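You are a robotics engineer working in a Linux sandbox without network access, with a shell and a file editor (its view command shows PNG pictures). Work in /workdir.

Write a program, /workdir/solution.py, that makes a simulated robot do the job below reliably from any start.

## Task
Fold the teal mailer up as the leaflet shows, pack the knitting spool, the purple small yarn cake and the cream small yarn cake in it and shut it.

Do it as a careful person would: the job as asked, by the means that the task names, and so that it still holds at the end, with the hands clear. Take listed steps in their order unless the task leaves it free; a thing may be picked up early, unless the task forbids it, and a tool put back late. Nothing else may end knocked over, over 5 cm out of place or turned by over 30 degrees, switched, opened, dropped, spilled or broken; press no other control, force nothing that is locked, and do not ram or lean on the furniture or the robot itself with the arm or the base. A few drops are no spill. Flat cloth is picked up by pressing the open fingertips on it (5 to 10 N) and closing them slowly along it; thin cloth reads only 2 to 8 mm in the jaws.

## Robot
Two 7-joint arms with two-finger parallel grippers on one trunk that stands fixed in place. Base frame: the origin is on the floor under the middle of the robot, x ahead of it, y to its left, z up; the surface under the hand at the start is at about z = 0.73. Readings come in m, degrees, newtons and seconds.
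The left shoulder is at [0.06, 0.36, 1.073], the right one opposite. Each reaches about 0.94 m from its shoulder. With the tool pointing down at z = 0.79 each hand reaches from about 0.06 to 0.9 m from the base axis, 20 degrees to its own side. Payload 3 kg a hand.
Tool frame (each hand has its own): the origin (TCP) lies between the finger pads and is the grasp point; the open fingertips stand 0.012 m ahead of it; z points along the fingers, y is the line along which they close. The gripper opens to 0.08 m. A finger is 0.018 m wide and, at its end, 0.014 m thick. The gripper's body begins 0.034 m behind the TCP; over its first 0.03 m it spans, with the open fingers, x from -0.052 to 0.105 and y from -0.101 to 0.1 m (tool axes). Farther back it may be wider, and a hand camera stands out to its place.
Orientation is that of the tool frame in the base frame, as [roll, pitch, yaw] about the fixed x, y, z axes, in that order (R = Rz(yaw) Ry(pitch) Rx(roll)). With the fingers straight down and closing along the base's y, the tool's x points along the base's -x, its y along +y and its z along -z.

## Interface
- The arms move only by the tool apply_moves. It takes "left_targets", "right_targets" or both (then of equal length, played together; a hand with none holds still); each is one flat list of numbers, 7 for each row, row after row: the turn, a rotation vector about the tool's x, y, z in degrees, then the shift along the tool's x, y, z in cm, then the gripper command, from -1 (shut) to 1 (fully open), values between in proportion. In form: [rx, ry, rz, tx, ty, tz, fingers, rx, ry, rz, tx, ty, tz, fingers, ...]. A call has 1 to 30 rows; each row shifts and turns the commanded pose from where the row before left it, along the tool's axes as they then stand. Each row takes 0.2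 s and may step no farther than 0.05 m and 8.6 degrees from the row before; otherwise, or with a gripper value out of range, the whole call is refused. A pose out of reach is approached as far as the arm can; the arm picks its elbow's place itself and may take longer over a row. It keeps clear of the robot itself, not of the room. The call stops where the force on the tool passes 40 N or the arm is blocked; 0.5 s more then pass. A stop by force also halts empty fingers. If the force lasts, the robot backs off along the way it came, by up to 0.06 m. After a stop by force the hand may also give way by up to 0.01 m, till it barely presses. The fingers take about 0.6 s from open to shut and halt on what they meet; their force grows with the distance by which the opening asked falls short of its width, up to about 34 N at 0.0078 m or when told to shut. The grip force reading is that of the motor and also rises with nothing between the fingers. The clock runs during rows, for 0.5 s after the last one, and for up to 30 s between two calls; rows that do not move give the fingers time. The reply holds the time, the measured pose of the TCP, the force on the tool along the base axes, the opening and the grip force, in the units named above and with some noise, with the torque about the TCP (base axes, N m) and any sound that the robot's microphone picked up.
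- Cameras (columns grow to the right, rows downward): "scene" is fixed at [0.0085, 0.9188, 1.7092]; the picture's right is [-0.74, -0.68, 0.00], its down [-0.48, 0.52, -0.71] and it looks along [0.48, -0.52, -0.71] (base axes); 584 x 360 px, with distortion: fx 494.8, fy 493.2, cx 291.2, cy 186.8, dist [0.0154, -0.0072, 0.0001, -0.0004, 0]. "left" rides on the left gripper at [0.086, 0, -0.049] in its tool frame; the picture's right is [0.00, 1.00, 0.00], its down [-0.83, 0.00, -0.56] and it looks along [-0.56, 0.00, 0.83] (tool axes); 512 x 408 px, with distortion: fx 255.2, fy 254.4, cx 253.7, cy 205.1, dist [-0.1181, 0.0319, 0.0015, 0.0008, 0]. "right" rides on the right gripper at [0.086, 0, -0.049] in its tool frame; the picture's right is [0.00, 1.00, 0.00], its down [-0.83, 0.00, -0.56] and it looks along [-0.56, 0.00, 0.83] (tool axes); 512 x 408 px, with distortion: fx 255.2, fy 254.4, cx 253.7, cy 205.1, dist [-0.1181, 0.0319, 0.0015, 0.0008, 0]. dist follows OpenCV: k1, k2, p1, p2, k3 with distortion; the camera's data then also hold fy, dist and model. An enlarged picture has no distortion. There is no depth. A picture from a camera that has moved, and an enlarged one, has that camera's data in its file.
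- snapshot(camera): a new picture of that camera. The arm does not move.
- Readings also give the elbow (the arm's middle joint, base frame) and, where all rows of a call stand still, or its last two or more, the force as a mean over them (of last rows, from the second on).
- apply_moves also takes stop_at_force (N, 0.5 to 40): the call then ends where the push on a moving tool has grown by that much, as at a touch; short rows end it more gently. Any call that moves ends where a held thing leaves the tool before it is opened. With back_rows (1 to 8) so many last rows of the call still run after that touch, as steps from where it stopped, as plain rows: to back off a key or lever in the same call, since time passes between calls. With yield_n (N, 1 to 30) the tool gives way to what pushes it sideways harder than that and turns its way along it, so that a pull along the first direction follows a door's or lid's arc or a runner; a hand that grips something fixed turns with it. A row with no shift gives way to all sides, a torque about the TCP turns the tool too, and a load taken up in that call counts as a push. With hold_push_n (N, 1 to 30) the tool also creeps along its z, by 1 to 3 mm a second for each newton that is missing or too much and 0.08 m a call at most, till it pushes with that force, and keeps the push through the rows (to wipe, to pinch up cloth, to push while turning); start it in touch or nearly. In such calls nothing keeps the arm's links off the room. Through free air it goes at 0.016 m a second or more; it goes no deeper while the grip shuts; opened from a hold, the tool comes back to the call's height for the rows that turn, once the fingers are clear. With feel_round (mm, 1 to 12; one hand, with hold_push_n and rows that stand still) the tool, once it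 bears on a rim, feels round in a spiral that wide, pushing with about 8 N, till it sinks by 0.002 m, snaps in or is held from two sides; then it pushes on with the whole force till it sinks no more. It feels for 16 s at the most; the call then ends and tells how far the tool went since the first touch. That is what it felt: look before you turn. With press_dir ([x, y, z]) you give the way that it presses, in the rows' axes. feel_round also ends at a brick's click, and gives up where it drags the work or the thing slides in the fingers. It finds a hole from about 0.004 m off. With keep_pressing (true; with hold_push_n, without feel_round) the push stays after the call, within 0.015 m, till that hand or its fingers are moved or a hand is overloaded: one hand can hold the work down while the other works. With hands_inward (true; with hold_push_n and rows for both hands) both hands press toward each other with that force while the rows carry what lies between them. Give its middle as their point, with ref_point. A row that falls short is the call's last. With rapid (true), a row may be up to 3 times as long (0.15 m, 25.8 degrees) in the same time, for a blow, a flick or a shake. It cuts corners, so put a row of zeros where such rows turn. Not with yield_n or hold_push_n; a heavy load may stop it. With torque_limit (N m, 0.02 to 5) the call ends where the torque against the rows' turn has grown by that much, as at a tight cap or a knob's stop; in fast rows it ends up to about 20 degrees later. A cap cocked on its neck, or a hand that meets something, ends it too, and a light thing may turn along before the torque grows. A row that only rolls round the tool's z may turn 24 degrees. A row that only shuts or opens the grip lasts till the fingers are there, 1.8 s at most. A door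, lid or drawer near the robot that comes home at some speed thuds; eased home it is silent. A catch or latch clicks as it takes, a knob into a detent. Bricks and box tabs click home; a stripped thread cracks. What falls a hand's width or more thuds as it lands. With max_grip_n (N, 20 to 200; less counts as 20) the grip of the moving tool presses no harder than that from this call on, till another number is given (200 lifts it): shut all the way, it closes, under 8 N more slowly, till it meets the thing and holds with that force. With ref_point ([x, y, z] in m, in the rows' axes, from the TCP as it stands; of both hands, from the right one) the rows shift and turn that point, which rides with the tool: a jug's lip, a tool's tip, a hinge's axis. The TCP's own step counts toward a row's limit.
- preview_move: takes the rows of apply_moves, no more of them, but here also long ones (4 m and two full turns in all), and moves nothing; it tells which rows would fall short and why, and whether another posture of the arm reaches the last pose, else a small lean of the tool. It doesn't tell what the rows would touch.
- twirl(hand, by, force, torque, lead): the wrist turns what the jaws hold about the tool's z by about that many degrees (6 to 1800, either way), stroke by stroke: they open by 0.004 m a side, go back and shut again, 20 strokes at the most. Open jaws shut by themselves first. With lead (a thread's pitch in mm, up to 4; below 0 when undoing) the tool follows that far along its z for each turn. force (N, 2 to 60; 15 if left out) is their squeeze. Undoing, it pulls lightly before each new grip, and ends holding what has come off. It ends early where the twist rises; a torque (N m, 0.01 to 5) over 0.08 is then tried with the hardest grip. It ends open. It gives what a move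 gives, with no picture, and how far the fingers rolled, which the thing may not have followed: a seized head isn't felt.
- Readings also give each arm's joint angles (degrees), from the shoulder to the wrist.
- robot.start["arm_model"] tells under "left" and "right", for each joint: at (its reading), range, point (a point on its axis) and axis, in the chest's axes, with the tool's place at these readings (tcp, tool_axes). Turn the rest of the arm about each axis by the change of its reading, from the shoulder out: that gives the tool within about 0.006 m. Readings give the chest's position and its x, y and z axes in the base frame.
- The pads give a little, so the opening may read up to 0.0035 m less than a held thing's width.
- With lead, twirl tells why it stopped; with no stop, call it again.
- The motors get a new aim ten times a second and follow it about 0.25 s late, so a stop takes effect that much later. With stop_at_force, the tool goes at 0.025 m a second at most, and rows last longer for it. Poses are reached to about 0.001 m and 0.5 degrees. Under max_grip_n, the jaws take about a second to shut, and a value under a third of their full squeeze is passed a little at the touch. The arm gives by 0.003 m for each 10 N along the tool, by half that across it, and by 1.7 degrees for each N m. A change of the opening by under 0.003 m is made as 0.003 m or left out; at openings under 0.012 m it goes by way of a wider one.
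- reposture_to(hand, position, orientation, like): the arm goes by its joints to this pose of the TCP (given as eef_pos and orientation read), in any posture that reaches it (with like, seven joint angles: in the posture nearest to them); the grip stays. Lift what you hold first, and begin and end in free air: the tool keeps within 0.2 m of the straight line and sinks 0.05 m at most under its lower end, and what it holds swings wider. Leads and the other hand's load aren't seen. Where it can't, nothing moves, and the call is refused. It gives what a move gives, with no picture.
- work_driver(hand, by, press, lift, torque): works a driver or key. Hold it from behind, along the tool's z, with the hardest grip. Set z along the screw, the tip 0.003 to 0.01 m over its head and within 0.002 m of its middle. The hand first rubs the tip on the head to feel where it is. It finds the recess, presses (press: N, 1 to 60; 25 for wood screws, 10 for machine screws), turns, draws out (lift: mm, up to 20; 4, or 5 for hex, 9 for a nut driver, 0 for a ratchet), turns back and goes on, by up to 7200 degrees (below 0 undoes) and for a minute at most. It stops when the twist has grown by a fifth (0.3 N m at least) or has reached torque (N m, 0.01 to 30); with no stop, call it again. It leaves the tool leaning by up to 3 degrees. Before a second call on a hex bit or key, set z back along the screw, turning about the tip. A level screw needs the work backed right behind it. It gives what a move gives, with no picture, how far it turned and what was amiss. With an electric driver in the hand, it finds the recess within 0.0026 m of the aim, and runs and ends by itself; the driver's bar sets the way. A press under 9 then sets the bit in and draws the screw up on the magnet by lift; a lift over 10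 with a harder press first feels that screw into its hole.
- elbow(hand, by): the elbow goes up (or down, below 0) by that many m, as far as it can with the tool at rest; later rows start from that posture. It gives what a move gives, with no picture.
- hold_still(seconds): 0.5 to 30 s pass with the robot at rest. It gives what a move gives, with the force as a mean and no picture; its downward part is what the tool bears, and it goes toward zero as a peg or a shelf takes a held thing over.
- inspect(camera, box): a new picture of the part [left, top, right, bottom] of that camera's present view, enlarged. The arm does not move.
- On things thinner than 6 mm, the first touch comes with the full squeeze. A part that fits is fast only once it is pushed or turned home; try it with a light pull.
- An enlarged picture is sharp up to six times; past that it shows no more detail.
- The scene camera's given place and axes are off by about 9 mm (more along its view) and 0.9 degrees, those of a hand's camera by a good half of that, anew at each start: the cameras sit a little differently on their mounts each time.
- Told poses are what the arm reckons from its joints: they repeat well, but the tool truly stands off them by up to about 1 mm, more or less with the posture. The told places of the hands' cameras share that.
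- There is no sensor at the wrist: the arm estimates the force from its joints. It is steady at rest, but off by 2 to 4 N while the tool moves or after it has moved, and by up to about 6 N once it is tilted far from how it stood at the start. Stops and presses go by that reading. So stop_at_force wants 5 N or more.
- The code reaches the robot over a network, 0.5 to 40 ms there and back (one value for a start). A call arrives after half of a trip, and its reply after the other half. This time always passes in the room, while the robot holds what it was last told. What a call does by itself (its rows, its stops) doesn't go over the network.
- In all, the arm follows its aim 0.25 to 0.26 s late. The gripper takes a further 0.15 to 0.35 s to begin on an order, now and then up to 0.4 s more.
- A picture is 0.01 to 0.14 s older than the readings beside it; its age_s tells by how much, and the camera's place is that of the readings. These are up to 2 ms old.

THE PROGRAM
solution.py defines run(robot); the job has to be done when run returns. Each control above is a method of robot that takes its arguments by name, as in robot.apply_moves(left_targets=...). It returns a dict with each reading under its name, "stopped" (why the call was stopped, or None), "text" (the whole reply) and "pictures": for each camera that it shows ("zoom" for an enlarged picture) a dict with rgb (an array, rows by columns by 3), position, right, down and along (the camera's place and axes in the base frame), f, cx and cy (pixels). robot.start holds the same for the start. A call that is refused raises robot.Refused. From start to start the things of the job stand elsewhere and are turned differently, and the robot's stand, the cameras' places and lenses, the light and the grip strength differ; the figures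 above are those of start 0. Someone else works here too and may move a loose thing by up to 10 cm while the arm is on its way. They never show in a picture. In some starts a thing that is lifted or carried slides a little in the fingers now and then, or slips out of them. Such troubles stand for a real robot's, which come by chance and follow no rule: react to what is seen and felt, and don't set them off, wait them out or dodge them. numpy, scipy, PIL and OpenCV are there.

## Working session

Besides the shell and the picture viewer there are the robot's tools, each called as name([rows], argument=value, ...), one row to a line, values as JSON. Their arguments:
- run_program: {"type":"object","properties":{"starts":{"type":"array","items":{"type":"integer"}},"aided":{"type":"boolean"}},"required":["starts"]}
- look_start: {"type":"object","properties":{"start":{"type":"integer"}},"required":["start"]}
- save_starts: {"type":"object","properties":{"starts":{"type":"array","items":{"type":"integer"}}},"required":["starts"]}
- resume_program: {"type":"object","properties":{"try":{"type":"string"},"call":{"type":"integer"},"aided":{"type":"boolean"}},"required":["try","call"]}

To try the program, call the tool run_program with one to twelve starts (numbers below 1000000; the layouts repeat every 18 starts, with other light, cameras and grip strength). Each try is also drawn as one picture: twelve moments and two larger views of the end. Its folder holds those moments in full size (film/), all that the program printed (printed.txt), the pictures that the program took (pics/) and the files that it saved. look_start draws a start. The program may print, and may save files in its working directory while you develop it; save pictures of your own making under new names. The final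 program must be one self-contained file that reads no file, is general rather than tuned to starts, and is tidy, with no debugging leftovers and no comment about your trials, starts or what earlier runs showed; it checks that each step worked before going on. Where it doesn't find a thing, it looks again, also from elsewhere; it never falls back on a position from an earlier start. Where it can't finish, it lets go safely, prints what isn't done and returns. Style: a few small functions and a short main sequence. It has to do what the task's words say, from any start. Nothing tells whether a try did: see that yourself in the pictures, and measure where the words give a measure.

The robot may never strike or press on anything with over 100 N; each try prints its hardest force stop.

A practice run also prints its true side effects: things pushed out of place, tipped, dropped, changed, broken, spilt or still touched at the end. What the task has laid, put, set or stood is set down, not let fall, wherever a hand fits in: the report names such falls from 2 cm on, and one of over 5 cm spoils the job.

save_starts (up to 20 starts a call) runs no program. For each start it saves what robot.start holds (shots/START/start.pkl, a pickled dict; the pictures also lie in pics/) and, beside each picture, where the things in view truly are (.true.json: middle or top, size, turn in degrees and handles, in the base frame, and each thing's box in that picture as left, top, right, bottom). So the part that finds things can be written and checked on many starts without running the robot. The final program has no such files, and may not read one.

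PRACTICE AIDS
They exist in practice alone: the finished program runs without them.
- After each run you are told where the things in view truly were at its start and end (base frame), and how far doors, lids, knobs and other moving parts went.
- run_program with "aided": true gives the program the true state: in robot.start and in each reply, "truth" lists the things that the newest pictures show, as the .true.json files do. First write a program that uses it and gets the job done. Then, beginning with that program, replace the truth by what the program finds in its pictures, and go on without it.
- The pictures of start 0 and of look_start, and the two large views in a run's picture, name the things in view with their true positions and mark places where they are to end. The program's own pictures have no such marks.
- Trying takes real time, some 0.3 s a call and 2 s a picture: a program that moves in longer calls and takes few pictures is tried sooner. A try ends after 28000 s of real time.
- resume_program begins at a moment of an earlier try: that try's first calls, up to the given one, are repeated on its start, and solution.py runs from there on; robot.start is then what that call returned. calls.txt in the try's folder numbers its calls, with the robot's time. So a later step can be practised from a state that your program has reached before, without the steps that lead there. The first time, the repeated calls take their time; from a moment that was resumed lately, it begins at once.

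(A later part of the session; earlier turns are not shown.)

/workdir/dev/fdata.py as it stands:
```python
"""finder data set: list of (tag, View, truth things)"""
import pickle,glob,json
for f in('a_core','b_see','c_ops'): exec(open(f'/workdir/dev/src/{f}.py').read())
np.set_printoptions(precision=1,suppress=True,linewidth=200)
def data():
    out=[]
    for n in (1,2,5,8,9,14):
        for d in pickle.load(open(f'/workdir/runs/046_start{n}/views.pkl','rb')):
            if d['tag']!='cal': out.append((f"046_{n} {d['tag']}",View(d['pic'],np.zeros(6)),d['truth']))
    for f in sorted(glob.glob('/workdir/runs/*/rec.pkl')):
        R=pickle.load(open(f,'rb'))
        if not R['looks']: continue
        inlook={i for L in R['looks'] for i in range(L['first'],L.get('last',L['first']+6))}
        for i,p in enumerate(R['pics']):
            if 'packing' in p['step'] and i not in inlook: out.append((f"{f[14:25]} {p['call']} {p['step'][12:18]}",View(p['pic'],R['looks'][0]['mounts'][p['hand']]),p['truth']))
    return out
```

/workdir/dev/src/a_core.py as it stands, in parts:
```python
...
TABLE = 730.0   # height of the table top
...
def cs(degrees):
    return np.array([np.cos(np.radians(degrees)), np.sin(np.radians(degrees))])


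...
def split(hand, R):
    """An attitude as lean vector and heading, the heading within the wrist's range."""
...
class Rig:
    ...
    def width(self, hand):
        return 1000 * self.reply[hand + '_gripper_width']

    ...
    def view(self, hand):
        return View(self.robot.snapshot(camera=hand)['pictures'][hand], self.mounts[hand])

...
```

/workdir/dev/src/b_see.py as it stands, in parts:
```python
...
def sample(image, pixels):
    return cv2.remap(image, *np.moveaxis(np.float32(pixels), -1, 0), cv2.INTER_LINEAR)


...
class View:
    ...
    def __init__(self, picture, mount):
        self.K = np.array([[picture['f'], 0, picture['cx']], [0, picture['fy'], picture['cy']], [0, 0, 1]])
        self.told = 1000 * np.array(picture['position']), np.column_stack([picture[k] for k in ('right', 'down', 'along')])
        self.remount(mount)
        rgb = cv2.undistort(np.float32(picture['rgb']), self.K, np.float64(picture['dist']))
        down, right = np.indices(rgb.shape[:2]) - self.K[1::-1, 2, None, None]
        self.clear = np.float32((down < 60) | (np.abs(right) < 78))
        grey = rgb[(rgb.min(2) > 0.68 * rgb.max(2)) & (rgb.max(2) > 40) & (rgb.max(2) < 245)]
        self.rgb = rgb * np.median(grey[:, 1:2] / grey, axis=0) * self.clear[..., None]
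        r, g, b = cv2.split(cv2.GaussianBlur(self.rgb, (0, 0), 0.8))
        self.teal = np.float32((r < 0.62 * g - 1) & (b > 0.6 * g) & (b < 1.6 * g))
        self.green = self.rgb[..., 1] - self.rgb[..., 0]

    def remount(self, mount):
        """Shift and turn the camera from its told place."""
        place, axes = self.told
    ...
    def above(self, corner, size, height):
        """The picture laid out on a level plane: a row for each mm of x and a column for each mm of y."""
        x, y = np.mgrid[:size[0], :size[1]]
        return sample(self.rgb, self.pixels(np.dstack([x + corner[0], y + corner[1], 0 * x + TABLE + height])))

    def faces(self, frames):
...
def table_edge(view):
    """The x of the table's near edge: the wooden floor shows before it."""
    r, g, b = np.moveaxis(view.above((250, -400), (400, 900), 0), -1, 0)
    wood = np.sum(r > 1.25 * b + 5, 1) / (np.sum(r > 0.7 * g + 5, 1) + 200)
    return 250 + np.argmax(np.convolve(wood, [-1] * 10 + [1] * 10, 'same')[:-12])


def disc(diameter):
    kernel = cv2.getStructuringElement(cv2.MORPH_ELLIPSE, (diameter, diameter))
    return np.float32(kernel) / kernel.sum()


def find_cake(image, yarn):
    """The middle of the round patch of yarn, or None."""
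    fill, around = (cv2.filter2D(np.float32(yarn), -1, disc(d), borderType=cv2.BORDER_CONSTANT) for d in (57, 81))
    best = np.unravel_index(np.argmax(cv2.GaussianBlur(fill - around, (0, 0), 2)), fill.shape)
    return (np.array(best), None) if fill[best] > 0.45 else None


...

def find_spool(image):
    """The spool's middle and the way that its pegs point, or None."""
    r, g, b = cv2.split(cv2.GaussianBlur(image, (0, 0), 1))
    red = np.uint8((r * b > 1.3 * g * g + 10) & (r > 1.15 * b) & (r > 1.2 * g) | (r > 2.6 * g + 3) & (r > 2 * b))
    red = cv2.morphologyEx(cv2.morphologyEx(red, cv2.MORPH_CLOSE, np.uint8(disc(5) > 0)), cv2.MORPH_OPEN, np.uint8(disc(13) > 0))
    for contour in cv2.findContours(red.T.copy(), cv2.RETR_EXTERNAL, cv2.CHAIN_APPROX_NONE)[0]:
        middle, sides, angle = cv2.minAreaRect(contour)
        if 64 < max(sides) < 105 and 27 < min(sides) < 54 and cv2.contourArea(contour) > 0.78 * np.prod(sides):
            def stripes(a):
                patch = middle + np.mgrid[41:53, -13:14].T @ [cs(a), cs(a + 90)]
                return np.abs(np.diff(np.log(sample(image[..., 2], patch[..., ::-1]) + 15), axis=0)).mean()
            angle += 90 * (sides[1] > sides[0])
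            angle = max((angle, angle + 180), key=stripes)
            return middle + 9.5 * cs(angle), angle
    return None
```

```bash
cd /workdir && cat > dev/f1.py <<'E'
exec(open('/workdir/dev/fdata.py').read())
def maps(image):
    r, g, b = cv2.split(cv2.GaussianBlur(image, (0, 0), 1.5))
    strands = np.abs(cv2.GaussianBlur(image[...,1], (0, 0), 0.7) - cv2.GaussianBlur(image[...,1], (0, 0), 1.8))
    strands = cv2.medianBlur(np.uint8(np.clip(20 * strands, 0, 255)), 9)
    pale = (r > 0.93 * g) & (r < 1.25 * g) & (b > 0.62 * r) & (b < 1.05 * g) & (g > 12)
    return strands,pale,np.median(strands[g>8])
for tag,v,T in data():
    T=T['things'] if isinstance(T,dict) else T
    corner=np.array([390,-470]); im=v.above(corner,(480,560),26); s,pale,med=maps(im); out=f'{tag} h{v.place[2]-730:.0f} med {med:.0f}'
    free=np.ones(s.shape,bool); X,Y=np.mgrid[:480,:560]
    for e in T:
        if 'cake' in e['name']:
            c=1000*np.array(e['centre'][:2])-corner; d=np.hypot(X-c[0],Y-c[1]); m=d<24
            if m.sum() and pale[m].mean()>0.4: out+=f' cream {np.percentile(s[m],(25,50))/med} pale {pale[m].mean():.2f} g{np.median(im[m][:,1]):.0f}'; free&=d>50
    for k in (1.8,2.5):
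        fill=cv2.filter2D(np.float32(pale&(s>k*med)),-1,disc(57),borderType=cv2.BORDER_CONSTANT); out+=f' | k{k} true {fill[~free].max() if (~free).any() else 0:.2f} false {fill[free].max():.2f}'
    print(out)
E
python dev/f1.py
```

```text
046_1 tray h360 med 12 cream [2.2 3.3] pale 1.00 g199 | k1.8 true 0.95 false 0.73 | k2.5 true 0.76 false 0.59
046_1 near h235 med 15 cream [1.7 3.9] pale 0.76 g184 | k1.8 true 0.74 false 0.75 | k2.5 true 0.66 false 0.58
046_1 near h237 med 14 cream [2.1 2.9] pale 1.00 g75 | k1.8 true 0.86 false 0.57 | k2.5 true 0.71 false 0.49
046_1 near h237 med 14 cream [3.9 6. ] pale 1.00 g189 | k1.8 true 0.99 false 0.44 | k2.5 true 0.95 false 0.36
046_2 tray h361 med 12 cream [2.5 3.8] pale 1.00 g232 | k1.8 true 0.93 false 0.81 | k2.5 true 0.81 false 0.63
046_2 near h300 med 13 | k1.8 true 0.00 false 0.62 | k2.5 true 0.00 false 0.44
046_2 near h237 med 13 cream [3.8 5.9] pale 1.00 g228 | k1.8 true 1.00 false 0.67 | k2.5 true 0.95 false 0.55
046_2 near h237 med 15 cream [3.6 5.1] pale 1.00 g196 | k1.8 true 0.94 false 0.73 | k2.5 true 0.88 false 0.55
046_5 tray h361 med 5 cream [3.4 5.8] pale 0.95 g126 | k1.8 true 0.86 false 0.90 | k2.5 true 0.80 false 0.85
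046_5 near h234 med 8 | k1.8 true 0.00 false 0.83 | k2.5 true 0.00 false 0.66
046_5 near h237 med 7 cream [3.1 4.9] pale 0.99 g123 | k1.8 true 0.94 false 0.67 | k2.5 true 0.86 false 0.57
046_5 near h237 med 6 cream [5.5 9.2] pale 1.00 g172 | k1.8 true 1.00 false 0.48 | k2.5 true 1.00 false 0.44
046_8 tray h360 med 6 cream [2.  3.3] pale 0.98 g115 | k1.8 true 0.78 false 0.82 | k2.5 true 0.65 false 0.69
046_8 near h235 med 7 | k1.8 true 0.00 false 0.38 | k2.5 true 0.00 false 0.33
046_8 near h237 med 7 cream [2.3 3.3] pale 0.76 g38 | k1.8 true 0.62 false 0.58 | k2.5 true 0.56 false 0.49
046_8 near h238 med 8 cream [3.4 5.2] pale 1.00 g134 | k1.8 true 1.00 false 0.56 | k2.5 true 0.92 false 0.49
046_9 tray h359 med 6 cream [3.2 5. ] pale 1.00 g165 | k1.8 true 0.99 false 0.91 | k2.5 true 0.91 false 0.79
046_9 near h235 med 7 | k1.8 true 0.00 false 0.49 | k2.5 true 0.00 false 0.42
046_9 near h237 med 7 cream [4.  6.9] pale 1.00 g155 | k1.8 true 0.98 false 0.47 | k2.5 true 0.96 false 0.36
046_9 near h237 med 8 cream [5.  7.9] pale 1.00 g162 | k1.8 true 0.98 false 0.42 | k2.5 true 0.97 false 0.29
046_14 tray h360 med 5 cream [3.8 7.4] pale 0.98 g121 | k1.8 true 0.96 false 0.37 | k2.5 true 0.90 false 0.35
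046_14 near h235 med 7 cream [ 7.7 14.4] pale 0.97 g125 | k1.8 true 0.99 false 0.54 | k2.5 true 0.99 false 0.52
046_14 near h237 med 9 cream [3.4 4.6] pale 0.94 g73 | k1.8 true 0.98 false 0.37 | k2.5 true 0.93 false 0.32
046_14 near h236 med 10 cream [4.8 7.4] pale 1.00 g120 | k1.8 true 0.99 false 0.29 | k2.5 true 0.96 false 0.23
057_start0/ 335 knitti h336 med 9 cream [1.4 2.3] pale 0.97 g49 | k1.8 true 0.60 false 0.56 | k2.5 true 0.49 false 0.47
057_start0/ 337 knitti h206 med 12 | k1.8 true 0.00 false 0.35 | k2.5 true 0.00 false 0.35
057_start0/ 357 purple h336 med 9 cream [1.6 2.2] pale 0.97 g47 | k1.8 true 0.61 false 0.61 | k2.5 true 0.43 false 0.48
057_start0/ 359 purple h212 med 12 cream [3.3 5.3] pale 1.00 g150 | k1.8 true 0.99 false 0.27 | k2.5 true 0.91 false 0.24
057_start0/ 379 cream  h336 med 9 cream [1.4 2.2] pale 0.95 g43 | k1.8 true 0.58 false 0.55 | k2.5 true 0.45 false 0.48
057_start0/ 381 cream  h211 med 11 cream [4.4 6.9] pale 1.00 g149 | k1.8 true 0.99 false 0.26 | k2.5 true 0.98 false 0.23
057_start0/ 399 cream  h336 med 9 | k1.8 true 0.00 false 0.58 | k2.5 true 0.00 false 0.49
057_start0/ 401 cream  h211 med 11 | k1.8 true 0.00 false 0.42 | k2.5 true 0.00 false 0.34
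057_start0/ 403 cream  h337 med 8 | k1.8 true 0.00 false 0.46 | k2.5 true 0.00 false 0.41
057_start0/ 405 cream  h212 med 10 | k1.8 true 0.00 false 0.41 | k2.5 true 0.00 false 0.32
057_start0/ 407 cream  h212 med 10 | k1.8 true 0.00 false 0.35 | k2.5 true 0.00 false 0.33
057_start0/ 418 cream  h336 med 9 | k1.8 true 0.00 false 0.53 | k2.5 true 0.00 false 0.47
057_start0/ 420 cream  h203 med 10 | k1.8 true 0.00 false 0.44 | k2.5 true 0.00 false 0.32
057_start0/ 422 cream  h206 med 10 | k1.8 true 0.00 false 0.28 | k2.5 true 0.00 false 0.25
057_start0/ 424 cream  h204 med 11 | k1.8 true 0.00 false 0.25 | k2.5 true 0.00 false 0.20
057_start0/ 426 cream  h336 med 8 | k1.8 true 0.00 false 0.29 | k2.5 true 0.00 false 0.27
057_start0/ 428 cream  h211 med 10 | k1.8 true 0.00 false 0.42 | k2.5 true 0.00 false 0.29
057_start0/ 430 cream  h212 med 10 | k1.8 true 0.00 false 0.35 | k2.5 true 0.00 false 0.32
057_start0/ 446 cream  h335 med 9 | k1.8 true 0.00 false 0.25 | k2.5 true 0.00 false 0.23
057_start0/ 448 cream  h212 med 11 | k1.8 true 0.00 false 0.50 | k2.5 true 0.00 false 0.39
057_start0/ 450 cream  h211 med 11 | k1.8 true 0.00 false 0.36 | k2.5 true 0.00 false 0.32
057_start0/ 452 cream  h191 med 9 | k1.8 true 0.00 false 0.17 | k2.5 true 0.00 false 0.16
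057_start0/ 454 cream  h335 med 8 | k1.8 true 0.00 false 0.30 | k2.5 true 0.00 false 0.26
057_start0/ 456 cream  h211 med 10 | k1.8 true 0.00 false 0.44 | k2.5 true 0.00 false 0.31
057_start0/ 458 cream  h211 med 10 | k1.8 true 0.00 false 0.36 | k2.5 true 0.00 false 0.33
```

```bash
cd /workdir && cat > dev/f2.py <<'E'
exec(open('/workdir/dev/fdata.py').read())
tiles=[]
for tag,v,T in data():
    T=T['things'] if isinstance(T,dict) else T
    for e in T:
        if 'cake' in e['name']:
            c=1000*np.array(e['centre'][:2]); im=v.above(c-45,(90,90),38); r,g,b=im[35:55,35:55].mean((0,1))
            if g>15 and b<1.1*g and r>0.9*g and len(tiles)<24: tiles.append(cv2.resize(np.uint8(np.clip(im*170/np.percentile(im[20:70,20:70,1],80),0,255))[...,::-1],None,fx=2,fy=2,interpolation=cv2.INTER_CUBIC))
while len(tiles)%8: tiles.append(0*tiles[0])
cv2.imwrite('/workdir/v/a.png',np.vstack([np.hstack(tiles[i:i+8]) for i in range(0,len(tiles),8)]))
E
python dev/f2.py
```

```text
(no output)
```

View /workdir/v/a.png

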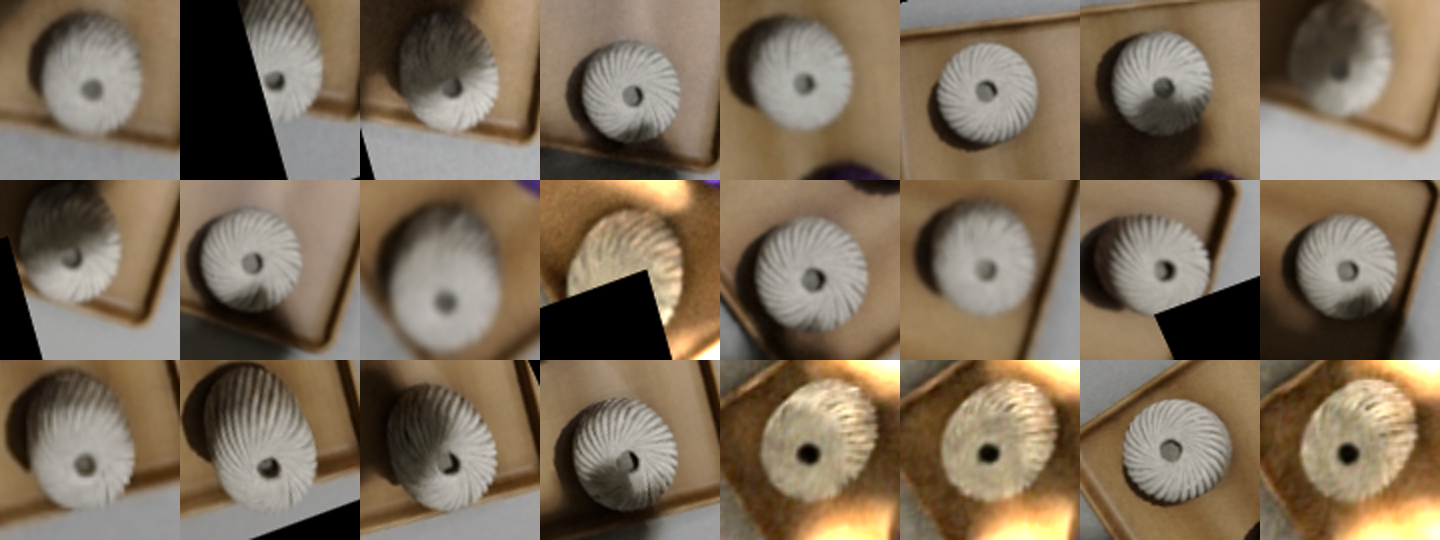

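```bash
cd /workdir && cat > dev/f1.py <<'E'
exec(open('/workdir/dev/fdata.py').read())
def maps(image):
    r, g, b = cv2.split(cv2.GaussianBlur(image, (0, 0), 1.6))
    pale = (r > 0.9 * g) & (r < 1.3 * g) & (b > 0.6 * r) & (b < 1.1 * g) & (g > 12)
    ring = np.sort([np.roll(g * pale, np.int32(np.round(9.5 * cs(a))), (0, 1)) for a in range(0, 360, 30)], axis=0)
    fill = cv2.filter2D(np.float32(pale), -1, disc(39), borderType=cv2.BORDER_CONSTANT)>0.8
    G=cv2.GaussianBlur(image[...,1],(0,0),0.7); z=(cv2.Sobel(G,cv2.CV_32F,0,1)+1j*cv2.Sobel(G,cv2.CV_32F,1,0))**2; z/=np.abs(z)+np.median(np.abs(z[g>8]))+1e-3
    x,y=np.mgrid[-22:23,-22:23]; k=np.exp(-2j*np.arctan2(y,x))*((np.hypot(x,y)>9)&(np.hypot(x,y)<22)); k/=np.abs(k).sum()
    from scipy.signal import fftconvolve
    sp=fftconvolve(z,k,'same')
    return [(ring[k]+5)/(g+5)*fill*(ring[0]>0) for k in (0,2)]+[(ring[0]*ring[6])**.5/(g+2)*fill],sp
for tag,v,T in data():
    T=T['things'] if isinstance(T,dict) else T
    corner=np.array([390,-470]); im=v.above(corner,(480,560),42); M,sp=maps(im); out=f'{tag} h{v.place[2]-730:.0f}'
    free=np.ones(sp.shape,bool); X,Y=np.mgrid[:480,:560]
    for e in T:
        if 'cake' in e['name']:
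            c=1000*np.array(e['centre'][:2])-corner; d=np.hypot(X-c[0],Y-c[1]); m=d<15
            if m.sum() and im[m][:,2].mean()<1.1*im[m][:,1].mean(): free&=d>25
    for s in M: out+=f' | {s[~free].max() if (~free).any() else 0:.2f} {s[free].max():.2f}'
    if (~free).any(): i=np.unravel_index(np.argmax(M[2]*~free),sp.shape); out+=f' sp {abs(sp[i]):.2f} {np.degrees(np.angle(sp[i])):.0f}'
    i=np.unravel_index(np.argmax(M[2]*free),sp.shape); out+=f' false at {i+corner} sp {abs(sp[i]):.2f}'
    print(out)
E
python dev/f1.py | head -42
```

```text
046_1 tray h360 | 1.69 1.40 | 1.74 1.67 | 1.73 1.82 sp 0.36 9 false at [ 523 -124] sp 0.20
046_1 near h235 | 1.24 1.69 | 2.24 1.76 | 1.61 2.38 sp 0.12 18 false at [ 521 -130] sp 0.25
046_1 near h237 | 1.02 1.03 | 1.10 1.08 | 1.50 1.34 sp 0.07 -142 false at [ 460 -141] sp 0.10
046_1 near h237 | 1.94 1.61 | 1.99 2.49 | 1.98 2.66 sp 0.20 47 false at [ 712 -233] sp 0.21
046_2 tray h361 | 1.96 1.21 | 2.00 1.86 | 2.00 1.73 sp 0.36 5 false at [ 518 -303] sp 0.20
046_2 near h300 | 0.00 1.27 | 0.00 1.34 | 0.00 1.69 false at [548  23] sp 0.17
046_2 near h237 | 1.87 1.02 | 1.96 1.09 | 1.93 1.05 sp 0.24 32 false at [ 645 -114] sp 0.22
046_2 near h237 | 1.03 1.10 | 1.20 1.36 | 1.64 1.26 sp 0.10 112 false at [536 -97] sp 0.09
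046_5 tray h361 | 1.02 1.45 | 1.07 1.52 | 1.38 1.84 sp 0.26 -110 false at [ 497 -135] sp 0.13
046_5 near h234 | 0.00 1.21 | 0.00 1.37 | 0.00 1.52 false at [ 413 -194] sp 0.10
046_5 near h237 | 0.96 1.02 | 1.05 1.07 | 1.28 1.38 sp 0.09 -79 false at [ 445 -160] sp 0.19
046_5 near h237 | 1.61 1.17 | 1.80 1.97 | 1.73 1.92 sp 0.21 52 false at [ 664 -273] sp 0.20
046_8 tray h360 | 1.81 1.04 | 1.86 1.16 | 1.86 1.17 sp 0.34 -0 false at [ 432 -195] sp 0.14
046_8 near h235 | 0.00 1.01 | 0.00 1.02 | 0.00 1.01 false at [585 -25] sp 0.04
046_8 near h237 | 0.95 1.09 | 1.00 1.43 | 0.97 1.12 sp 0.23 -13 false at [ 614 -119] sp 0.19
046_8 near h238 | 2.33 1.06 | 2.40 1.38 | 2.48 1.14 sp 0.20 68 false at [ 640 -147] sp 0.06
046_9 tray h359 | 1.65 1.30 | 1.69 1.58 | 1.69 1.45 sp 0.38 12 false at [ 423 -170] sp 0.13
046_9 near h235 | 0.00 1.03 | 0.00 1.05 | 0.00 1.26 false at [ 455 -233] sp 0.04
046_9 near h237 | 3.06 1.02 | 3.09 1.20 | 3.19 1.05 sp 0.38 14 false at [ 627 -175] sp 0.08
046_9 near h237 | 1.62 1.01 | 1.68 1.02 | 1.74 1.01 sp 0.26 46 false at [588 -87] sp 0.03
046_14 tray h360 | 2.05 1.03 | 2.12 1.07 | 2.13 1.03 sp 0.26 22 false at [ 642 -280] sp 0.12
046_14 near h235 | 3.86 1.02 | 3.97 1.03 | 4.12 1.01 sp 0.20 52 false at [ 557 -111] sp 0.06
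046_14 near h237 | 1.76 1.02 | 2.13 1.10 | 2.44 1.01 sp 0.04 46 false at [ 573 -110] sp 0.05
046_14 near h236 | 1.20 1.06 | 2.05 1.30 | 1.81 1.09 sp 0.08 118 false at [ 745 -133] sp 0.04
057_start0/ 335 knitti h336 | 6.35 1.05 | 6.41 1.07 | 9.68 1.28 sp 0.06 19 false at [604 -33] sp 0.13
057_start0/ 337 knitti h206 | 0.00 1.04 | 0.00 1.05 | 0.00 1.09 sp 0.00 -112 false at [ 716 -315] sp 0.05
057_start0/ 357 purple h336 | 5.14 1.04 | 5.26 1.06 | 6.85 1.26 sp 0.09 3 false at [604 -33] sp 0.10
057_start0/ 359 purple h212 | 1.66 1.03 | 1.73 1.05 | 1.71 1.18 sp 0.20 78 false at [ 658 -354] sp 0.07
057_start0/ 379 cream  h336 | 4.80 1.05 | 5.12 1.07 | 6.71 1.27 sp 0.10 31 false at [606 -36] sp 0.03
057_start0/ 381 cream  h211 | 2.35 1.02 | 2.44 1.03 | 2.49 1.29 sp 0.22 65 false at [ 590 -424] sp 0.01
057_start0/ 399 cream  h336 | 0.00 1.04 | 0.00 1.05 | 0.00 1.22 false at [607 -40] sp 0.03
057_start0/ 401 cream  h211 | 0.00 1.03 | 0.00 1.06 | 0.00 1.24 false at [ 613 -113] sp 0.08
057_start0/ 403 cream  h337 | 0.00 1.03 | 0.00 1.06 | 0.00 1.15 false at [ 524 -408] sp 0.18
057_start0/ 405 cream  h212 | 0.00 1.02 | 0.00 1.34 | 0.00 1.42 false at [ 547 -452] sp 0.15
057_start0/ 407 cream  h212 | 0.00 1.02 | 0.00 1.04 | 0.00 1.02 false at [ 443 -421] sp 0.10
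057_start0/ 418 cream  h336 | 0.00 1.05 | 0.00 1.07 | 0.00 1.25 false at [620 -32] sp 0.03
057_start0/ 420 cream  h203 | 0.00 1.02 | 0.00 1.04 | 0.00 1.20 false at [711   9] sp 0.11
057_start0/ 422 cream  h206 | 0.00 1.03 | 0.00 1.08 | 0.00 1.14 false at [558  -2] sp 0.09
057_start0/ 424 cream  h204 | 0.00 0.99 | 0.00 1.00 | 0.00 0.98 false at [480  45] sp 0.16
057_start0/ 426 cream  h336 | 0.00 1.03 | 0.00 1.04 | 0.00 1.11 false at [ 523 -407] sp 0.21
057_start0/ 428 cream  h211 | 0.00 1.02 | 0.00 1.36 | 0.00 1.48 false at [ 549 -449] sp 0.15
057_start0/ 430 cream  h212 | 0.00 1.03 | 0.00 1.04 | 0.00 1.02 false at [ 442 -423] sp 0.08
```

```bash
cd /workdir && cat > dev/f2.py <<'E'
exec(open('/workdir/dev/fdata.py').read())
tiles=[]
D=data()
for i in (0,4,8,12,16,24):
    tag,v,T=D[i]
    corner=np.array([390,-470]); image=v.above(corner,(480,520),30)
    r, g, b = cv2.split(cv2.GaussianBlur(image, (0, 0), 1.5))
    G=v.rgb[...,1]; s=np.abs(cv2.GaussianBlur(G,(0,0),.6)-cv2.GaussianBlur(G,(0,0),1.4)); s=cv2.medianBlur(np.uint8(np.clip(12*s/np.median(s[G>8]),0,255)),7)
    v.rgb=np.float32(s); s=v.above(corner,(480,520),30)
    pale = (r > 0.93 * g) & (r < 1.25 * g) & (b > 0.62 * r) & (b < 1.05 * g) & (g > 12)
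    tiles.append(np.vstack([np.uint8(np.clip(image,0,255))[...,::-1],np.uint8(np.dstack([np.clip(4*s,0,255)*pale]*2+[np.clip(4*s,0,255)]))]))
cv2.imwrite('/workdir/v/a.png',cv2.resize(np.hstack(tiles),None,fx=.6,fy=.6,interpolation=cv2.INTER_AREA))
E
python dev/f2.py
```

```text
(no output)
```

View /workdir/v/a.png

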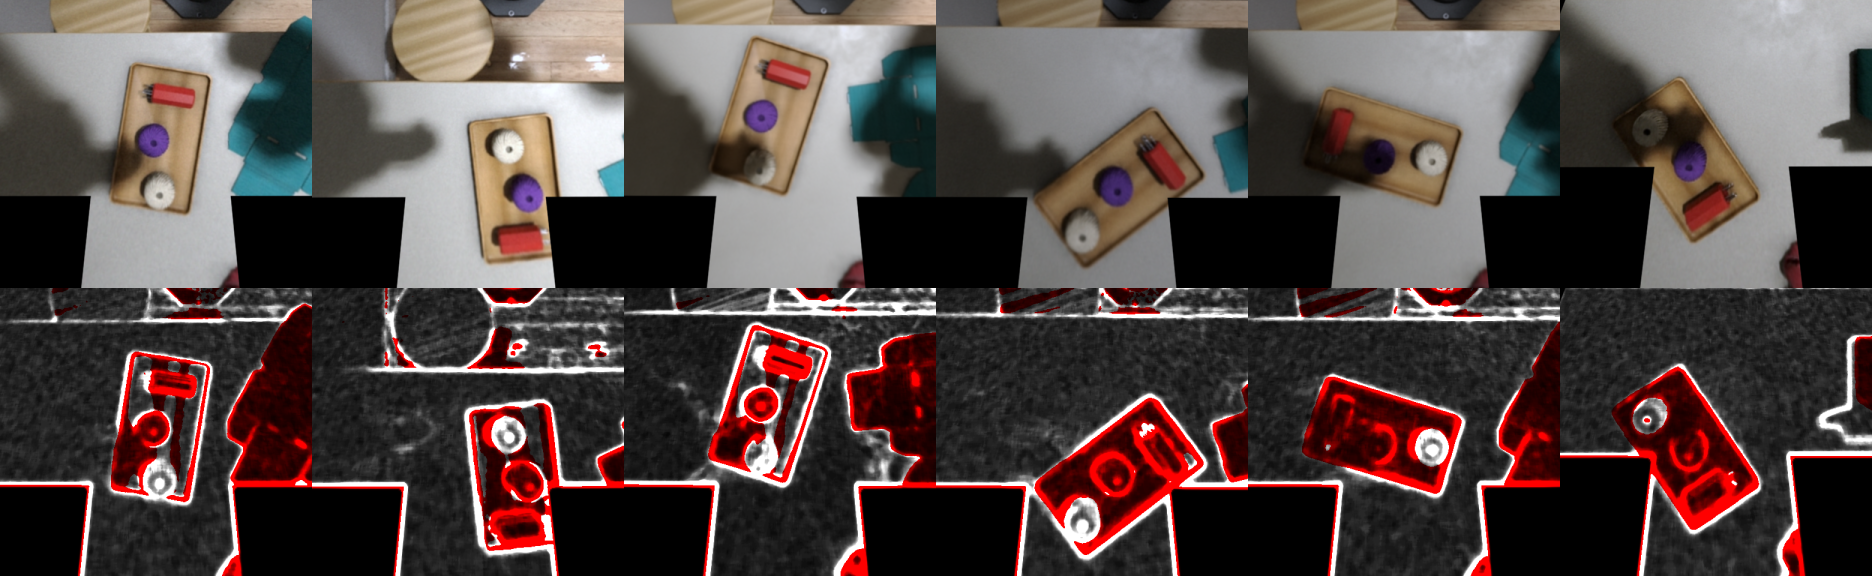

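```bash
cd /workdir && python - <<'E'
p='dev/src/b_see.py'; s=open(p).read()
s=s.replace("""        self.green = self.rgb[..., 1] - self.rgb[..., 0]
""","""        self.green = self.rgb[..., 1] - self.rgb[..., 0]
        detail = np.abs(cv2.GaussianBlur(rgb[..., 1], (0, 0), 0.6) - cv2.GaussianBlur(rgb[..., 1], (0, 0), 1.4))
        self.rough = cv2.medianBlur(np.uint8(np.clip(10 * detail / np.median(detail), 0, 255)), 7) / np.float32(10)
""")
s=s.replace('''        """The picture laid out on a level plane: a row for each mm of x and a column for each mm of y."""
        x, y = np.mgrid[:size[0], :size[1]]
        return sample(self.rgb, self.pixels(np.dstack([x + corner[0], y + corner[1], 0 * x + TABLE + height])))
''','''        """Red, green, blue and roughness on a level plane: a row for each mm of x and a column for each mm of y."""
        x, y = np.mgrid[:size[0], :size[1]]
        pixels = self.pixels(np.dstack([x + corner[0], y + corner[1], 0 * x + TABLE + height]))
        return sample(np.dstack([self.rgb, self.rough]), pixels)
''')
s=s.replace("r, g, b = np.moveaxis(view.above((250, -400), (400, 900), 0), -1, 0)","r, g, b, _ = cv2.split(view.above((250, -400), (400, 900), 0))")
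a=s.index("def find_cake"); b=s.index("def find_spool")
s=s[:a]+'''def solid(mask, gaps, bands):
    """The mask with gaps up to that width closed, and without bands up to that width."""
    mask = cv2.morphologyEx(np.uint8(mask), cv2.MORPH_CLOSE, np.uint8(disc(gaps) > 0))
    return cv2.morphologyEx(mask, cv2.MORPH_OPEN, np.uint8(disc(bands) > 0))


def find_cake(yarn):
    """The middle of the round patch of yarn, or None."""
    fill, around = (cv2.filter2D(np.float32(yarn), -1, disc(d), borderType=cv2.BORDER_CONSTANT) for d in (57, 81))
    best = np.unravel_index(np.argmax(cv2.GaussianBlur(fill - around, (0, 0), 2)), fill.shape)
    return (np.array(best), None) if fill[best] > 0.4 else None


def find_purple(image):
    r, g, b, _ = cv2.split(cv2.GaussianBlur(image, (0, 0), 1.5))
    return find_cake((b > 1.35 * g + 2) & (r > g))


def find_cream(image):
    """Cream yarn has much the colour of the table, but is rough."""
    r, g, b, rough = cv2.split(cv2.GaussianBlur(image, (0, 0), 1.5))
    pale = (r > 0.85 * g) & (r < 1.18 * g) & (b > 0.68 * r) & (b < 1.05 * g) & (g > 12)
    return find_cake(solid(pale & (rough > 1.6), 11, 31))


'''+s[b:]
s=s.replace("""    r, g, b = cv2.split(cv2.GaussianBlur(image, (0, 0), 1))
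    red = np.uint8((r * b > 1.3 * g * g + 10) & (r > 1.15 * b) & (r > 1.2 * g) | (r > 2.6 * g + 3) & (r > 2 * b))
    red = cv2.morphologyEx(cv2.morphologyEx(red, cv2.MORPH_CLOSE, np.uint8(disc(5) > 0)), cv2.MORPH_OPEN, np.uint8(disc(13) > 0))
""","""    r, g, b, _ = cv2.split(cv2.GaussianBlur(image, (0, 0), 1))
    red = solid((r * b > 1.3 * g * g + 10) & (r > 1.15 * b) & (r > 1.2 * g) | (r > 2.6 * g + 3) & (r > 2 * b), 5, 13)
""")
open(p,'w').write(s)
E
cat > dev/f1.py <<'E'
exec(open('/workdir/dev/fdata.py').read())
for tag,v,T in data():
    T=T['things'] if isinstance(T,dict) else T
    corner=np.array([450,-450]); out=f'{tag} h{v.place[2]-730:.0f}'
    its=[1000*np.array(e['centre'][:2]) for e in T if 'cake' in e['name']]
    im=v.above(corner,(420,470),31); p=find_cream(im)
    cream=[c for c in its if 0<=c[0]-450<420 and 0<=c[1]+450<470 and (lambda q:q[2]<1.1*q[1])(cv2.blur(im,(25,25))[tuple(np.int32(c-corner))])]
    print(out,'true',*cream,'found',p and (p[0]+corner-(cream[0] if cream else 0)))
E
python dev/f1.py
```

```text
046_1 tray h360 true [ 711. -205.] found [-3.  1.]
046_1 near h235 true [ 711. -205.] found [-12.   6.]
046_1 near h237 true [ 711. -205.] found [2. 1.]
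046_1 near h237 true [ 711. -205.] found [1. 0.]
046_2 tray h361 true [ 639. -140.] found [-5. -4.]
046_2 near h300 true found None
046_2 near h237 true [ 639. -140.] found [ 0. -2.]
046_2 near h237 true [ 639. -140.] found [-3. -4.]
046_5 tray h361 true [ 681. -238.] found [ -2. 196.]
046_5 near h234 true found None
046_5 near h237 true [ 681. -238.] found [ 6. -7.]
046_5 near h237 true [ 681. -238.] found [ -7. -10.]
046_8 tray h360 true [ 764. -223.] found [ 6. -1.]
046_8 near h235 true [ 764. -223.] found None
046_8 near h237 true [ 764. -223.] found None
046_8 near h238 true [ 764. -223.] found [3. 1.]
046_9 tray h359 true [ 656. -162.] found [-1. -2.]
046_9 near h235 true found None
046_9 near h237 true [ 656. -162.] found [-1.  0.]
046_9 near h237 true [ 656. -162.] found [-1. -1.]
046_14 tray h360 true [ 771. -142.] found [ 8. -2.]
046_14 near h235 true [ 771. -142.] found [11.  0.]
046_14 near h237 true [ 771. -142.] found [11.  3.]
046_14 near h236 true [ 771. -142.] found [ 4. -1.]
057_start0/ 335 knitti h336 true [ 604. -321.] found None
057_start0/ 337 knitti h206 true [ 604. -321.] found None
057_start0/ 357 purple h336 true [ 604. -321.] found [-4. -3.]
057_start0/ 359 purple h212 true [ 604. -321.] found [-1.  0.]
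057_start0/ 379 cream  h336 true [ 604. -321.] found [-3. -5.]
057_start0/ 381 cream  h211 true [ 604. -321.] found [0. 0.]
057_start0/ 399 cream  h336 true found None
057_start0/ 401 cream  h211 true found None
057_start0/ 403 cream  h337 true found None
057_start0/ 405 cream  h212 true found None
057_start0/ 407 cream  h212 true found None
057_start0/ 418 cream  h336 true found None
057_start0/ 420 cream  h203 true found None
057_start0/ 422 cream  h206 true found None
057_start0/ 424 cream  h204 true found None
057_start0/ 426 cream  h336 true found None
057_start0/ 428 cream  h211 true found None
057_start0/ 430 cream  h212 true found None
057_start0/ 446 cream  h335 true found None
057_start0/ 448 cream  h212 true found None
057_start0/ 450 cream  h211 true found None
057_start0/ 452 cream  h191 true found None
057_start0/ 454 cream  h335 true found None
057_start0/ 456 cream  h211 true found None
057_start0/ 458 cream  h211 true found None
```

```bash
cd /workdir && cat > dev/f1.py <<'E'
exec(open('/workdir/dev/fdata.py').read())
D=data()
def mk(thr,gap,band,blur,mode):
    def f(image):
        r, g, b, rough = cv2.split(cv2.GaussianBlur(image, (0, 0), 1.5))
        pale = (r > 0.85 * g) & (r < 1.18 * g) & (b > 0.68 * r) & (b < 1.05 * g) & (g > 12)
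        if mode==0: return find_cake(solid(pale & (rough > thr), gap, band))
        m=solid(pale & (rough > thr), gap, 3); near=cv2.dilate(solid(m,1,band),np.uint8(disc(41)>0))
        return find_cake(m*near)
    return f
for par in [(1.6,11,31,0,0),(1.4,11,35,0,0),(1.4,15,39,0,0),(1.3,11,39,0,0),(1.3,7,35,0,0),(1.4,11,31,0,1),(1.3,11,35,0,1)]:
  f=mk(*par); errs=[]; miss=[]; false=[]
  for tag,v,T in D:
    T=T['things'] if isinstance(T,dict) else T
    corner=np.array([450,-450])
    its=[1000*np.array(e['centre'][:2]) for e in T if 'cake' in e['name']]
    im=v.above(corner,(420,470),31); p=f(im)
    cream=[c for c in its if 0<=c[0]-450<420 and 0<=c[1]+450<470 and (lambda q:q[2]<1.1*q[1])(cv2.blur(im,(25,25))[tuple(np.int32(c-corner))])]
    if cream and p and np.linalg.norm(p[0]+corner-cream[0])<25: errs.append(round(np.linalg.norm(p[0]+corner-cream[0])))
    elif p: false.append(tag[:15])
    elif cream and im[tuple(np.int32(cream[0]-corner))][1]>0: miss.append(tag[:15])
  print(par,errs,'miss',miss,'false',false)
E
python dev/f1.py
```

```text
(1.6, 11, 31, 0, 0) [3, 13, 2, 1, 6, 2, 5, 9, 12, 6, 3, 2, 1, 1, 8, 11, 11, 4, 5, 1, 6, 0] miss ['046_8 near', '057_start0/ 335'] false ['046_5 tray']
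(1.4, 11, 35, 0, 0) [4, 14, 2, 0, 6, 2, 5, 11, 11, 6, 3, 2, 2, 1, 8, 10, 11, 4, 2, 2, 1, 4, 0] miss ['046_8 near'] false ['046_5 tray']
(1.4, 15, 39, 0, 0) [4, 2, 2, 6, 2, 5, 14, 6, 3, 1, 2, 1, 8, 11, 11, 5, 2, 2, 1, 4, 0] miss ['046_1 near', '046_5 tray', '046_8 near'] false ['046_5 near']
(1.3, 11, 39, 0, 0) [4, 3, 2, 6, 2, 5, 11, 6, 3, 2, 2, 1, 8, 10, 11, 4, 2, 2, 1, 4, 0] miss ['046_1 near', '046_5 tray', '046_5 near', '046_8 near'] false []
(1.3, 7, 35, 0, 0) [2, 15, 2, 6, 2, 5, 9, 11, 21, 3, 2, 2, 1, 8, 10, 11, 3, 1, 0] miss ['046_1 near', '046_8 near', '057_start0/ 335', '057_start0/ 357', '057_start0/ 379'] false ['046_5 tray']
(1.4, 11, 31, 0, 1) [5, 15, 2, 1, 6, 2, 5, 10, 14, 5, 3, 3, 1, 2, 5, 12, 11, 3, 1, 1, 1, 2, 0] miss ['046_8 near'] false ['046_5 tray', '057_start0/ 399', '057_start0/ 418']
(1.3, 11, 35, 0, 1) [5, 15, 3, 3, 6, 2, 5, 10, 15, 5, 3, 3, 1, 2, 4, 13, 11, 3, 1, 1, 1, 2, 0] miss ['046_8 near'] false ['046_5 tray', '057_start0/ 399']
```

```bash
cd /workdir && sed -i 's/solid(pale \& (rough > 1.6), 11, 31)/solid(pale \& (rough > 1.4), 11, 35)/' dev/src/b_see.py && cat > dev/f2.py <<'E'
exec(open('/workdir/dev/fdata.py').read())
D=data(); tiles=[]
for i in (3,7,10,11,14,15,19,23):
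    tag,v,T=D[i]; T=T['things'] if isinstance(T,dict) else T
    for e in T:
        if 'cake' in e['name']:
            c=1000*np.array(e['centre'][:2]); image=v.above(c-60,(120,120),31); r,g,b,_=image[50:70,50:70].mean((0,1))
            if b>1.1*g or g<5: continue
            r, g, b, rough = cv2.split(cv2.GaussianBlur(image, (0, 0), 1.5)); pale = (r > 0.85 * g) & (r < 1.18 * g) & (b > 0.68 * r) & (b < 1.05 * g) & (g > 12)
            m=np.uint8(np.dstack([solid(pale&(rough>1.4),11,35),pale,rough>1.4]))*255
            k=np.hypot(*(np.mgrid[:120,:120]-60))<20; print(tag,np.percentile((r/g)[k],(5,50,95))*100,np.percentile((b/r)[k],(5,50,95))*100)
            tiles.append(cv2.resize(np.vstack([np.uint8(np.clip(image[...,2::-1],0,255)),m]),None,fx=1.7,fy=1.7))
cv2.imwrite('/workdir/v/a.png',np.hstack(tiles))
E
python dev/f2.py
```

```text
046_1 near [101.5 101.9 102.4] [92.8 94.6 95.2]
046_2 near [101.6 102.2 108.9] [77.5 93.9 95.2]
046_5 near [102.5 104.5 117.5] [65.3 87.3 93.1]
046_5 near [102.6 102.9 112.8] [76.1 92.3 92.9]
046_8 near [nan nan nan] [nan nan nan]
046_8 near [102.3 102.7 103.2] [90.6 93.2 94.1]
046_9 near [102.8 103.1 105.8] [83.8 91.2 91.9]
046_14 near [102.5 103.  108.2] [76.7 91.5 92.9]/workdir/dev/f2.py:11: RuntimeWarning: invalid value encountered in divide
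  k=np.hypot(*(np.mgrid[:120,:120]-60))<20; print(tag,np.percentile((r/g)[k],(5,50,95))*100,np.percentile((b/r)[k],(5,50,95))*100)
```

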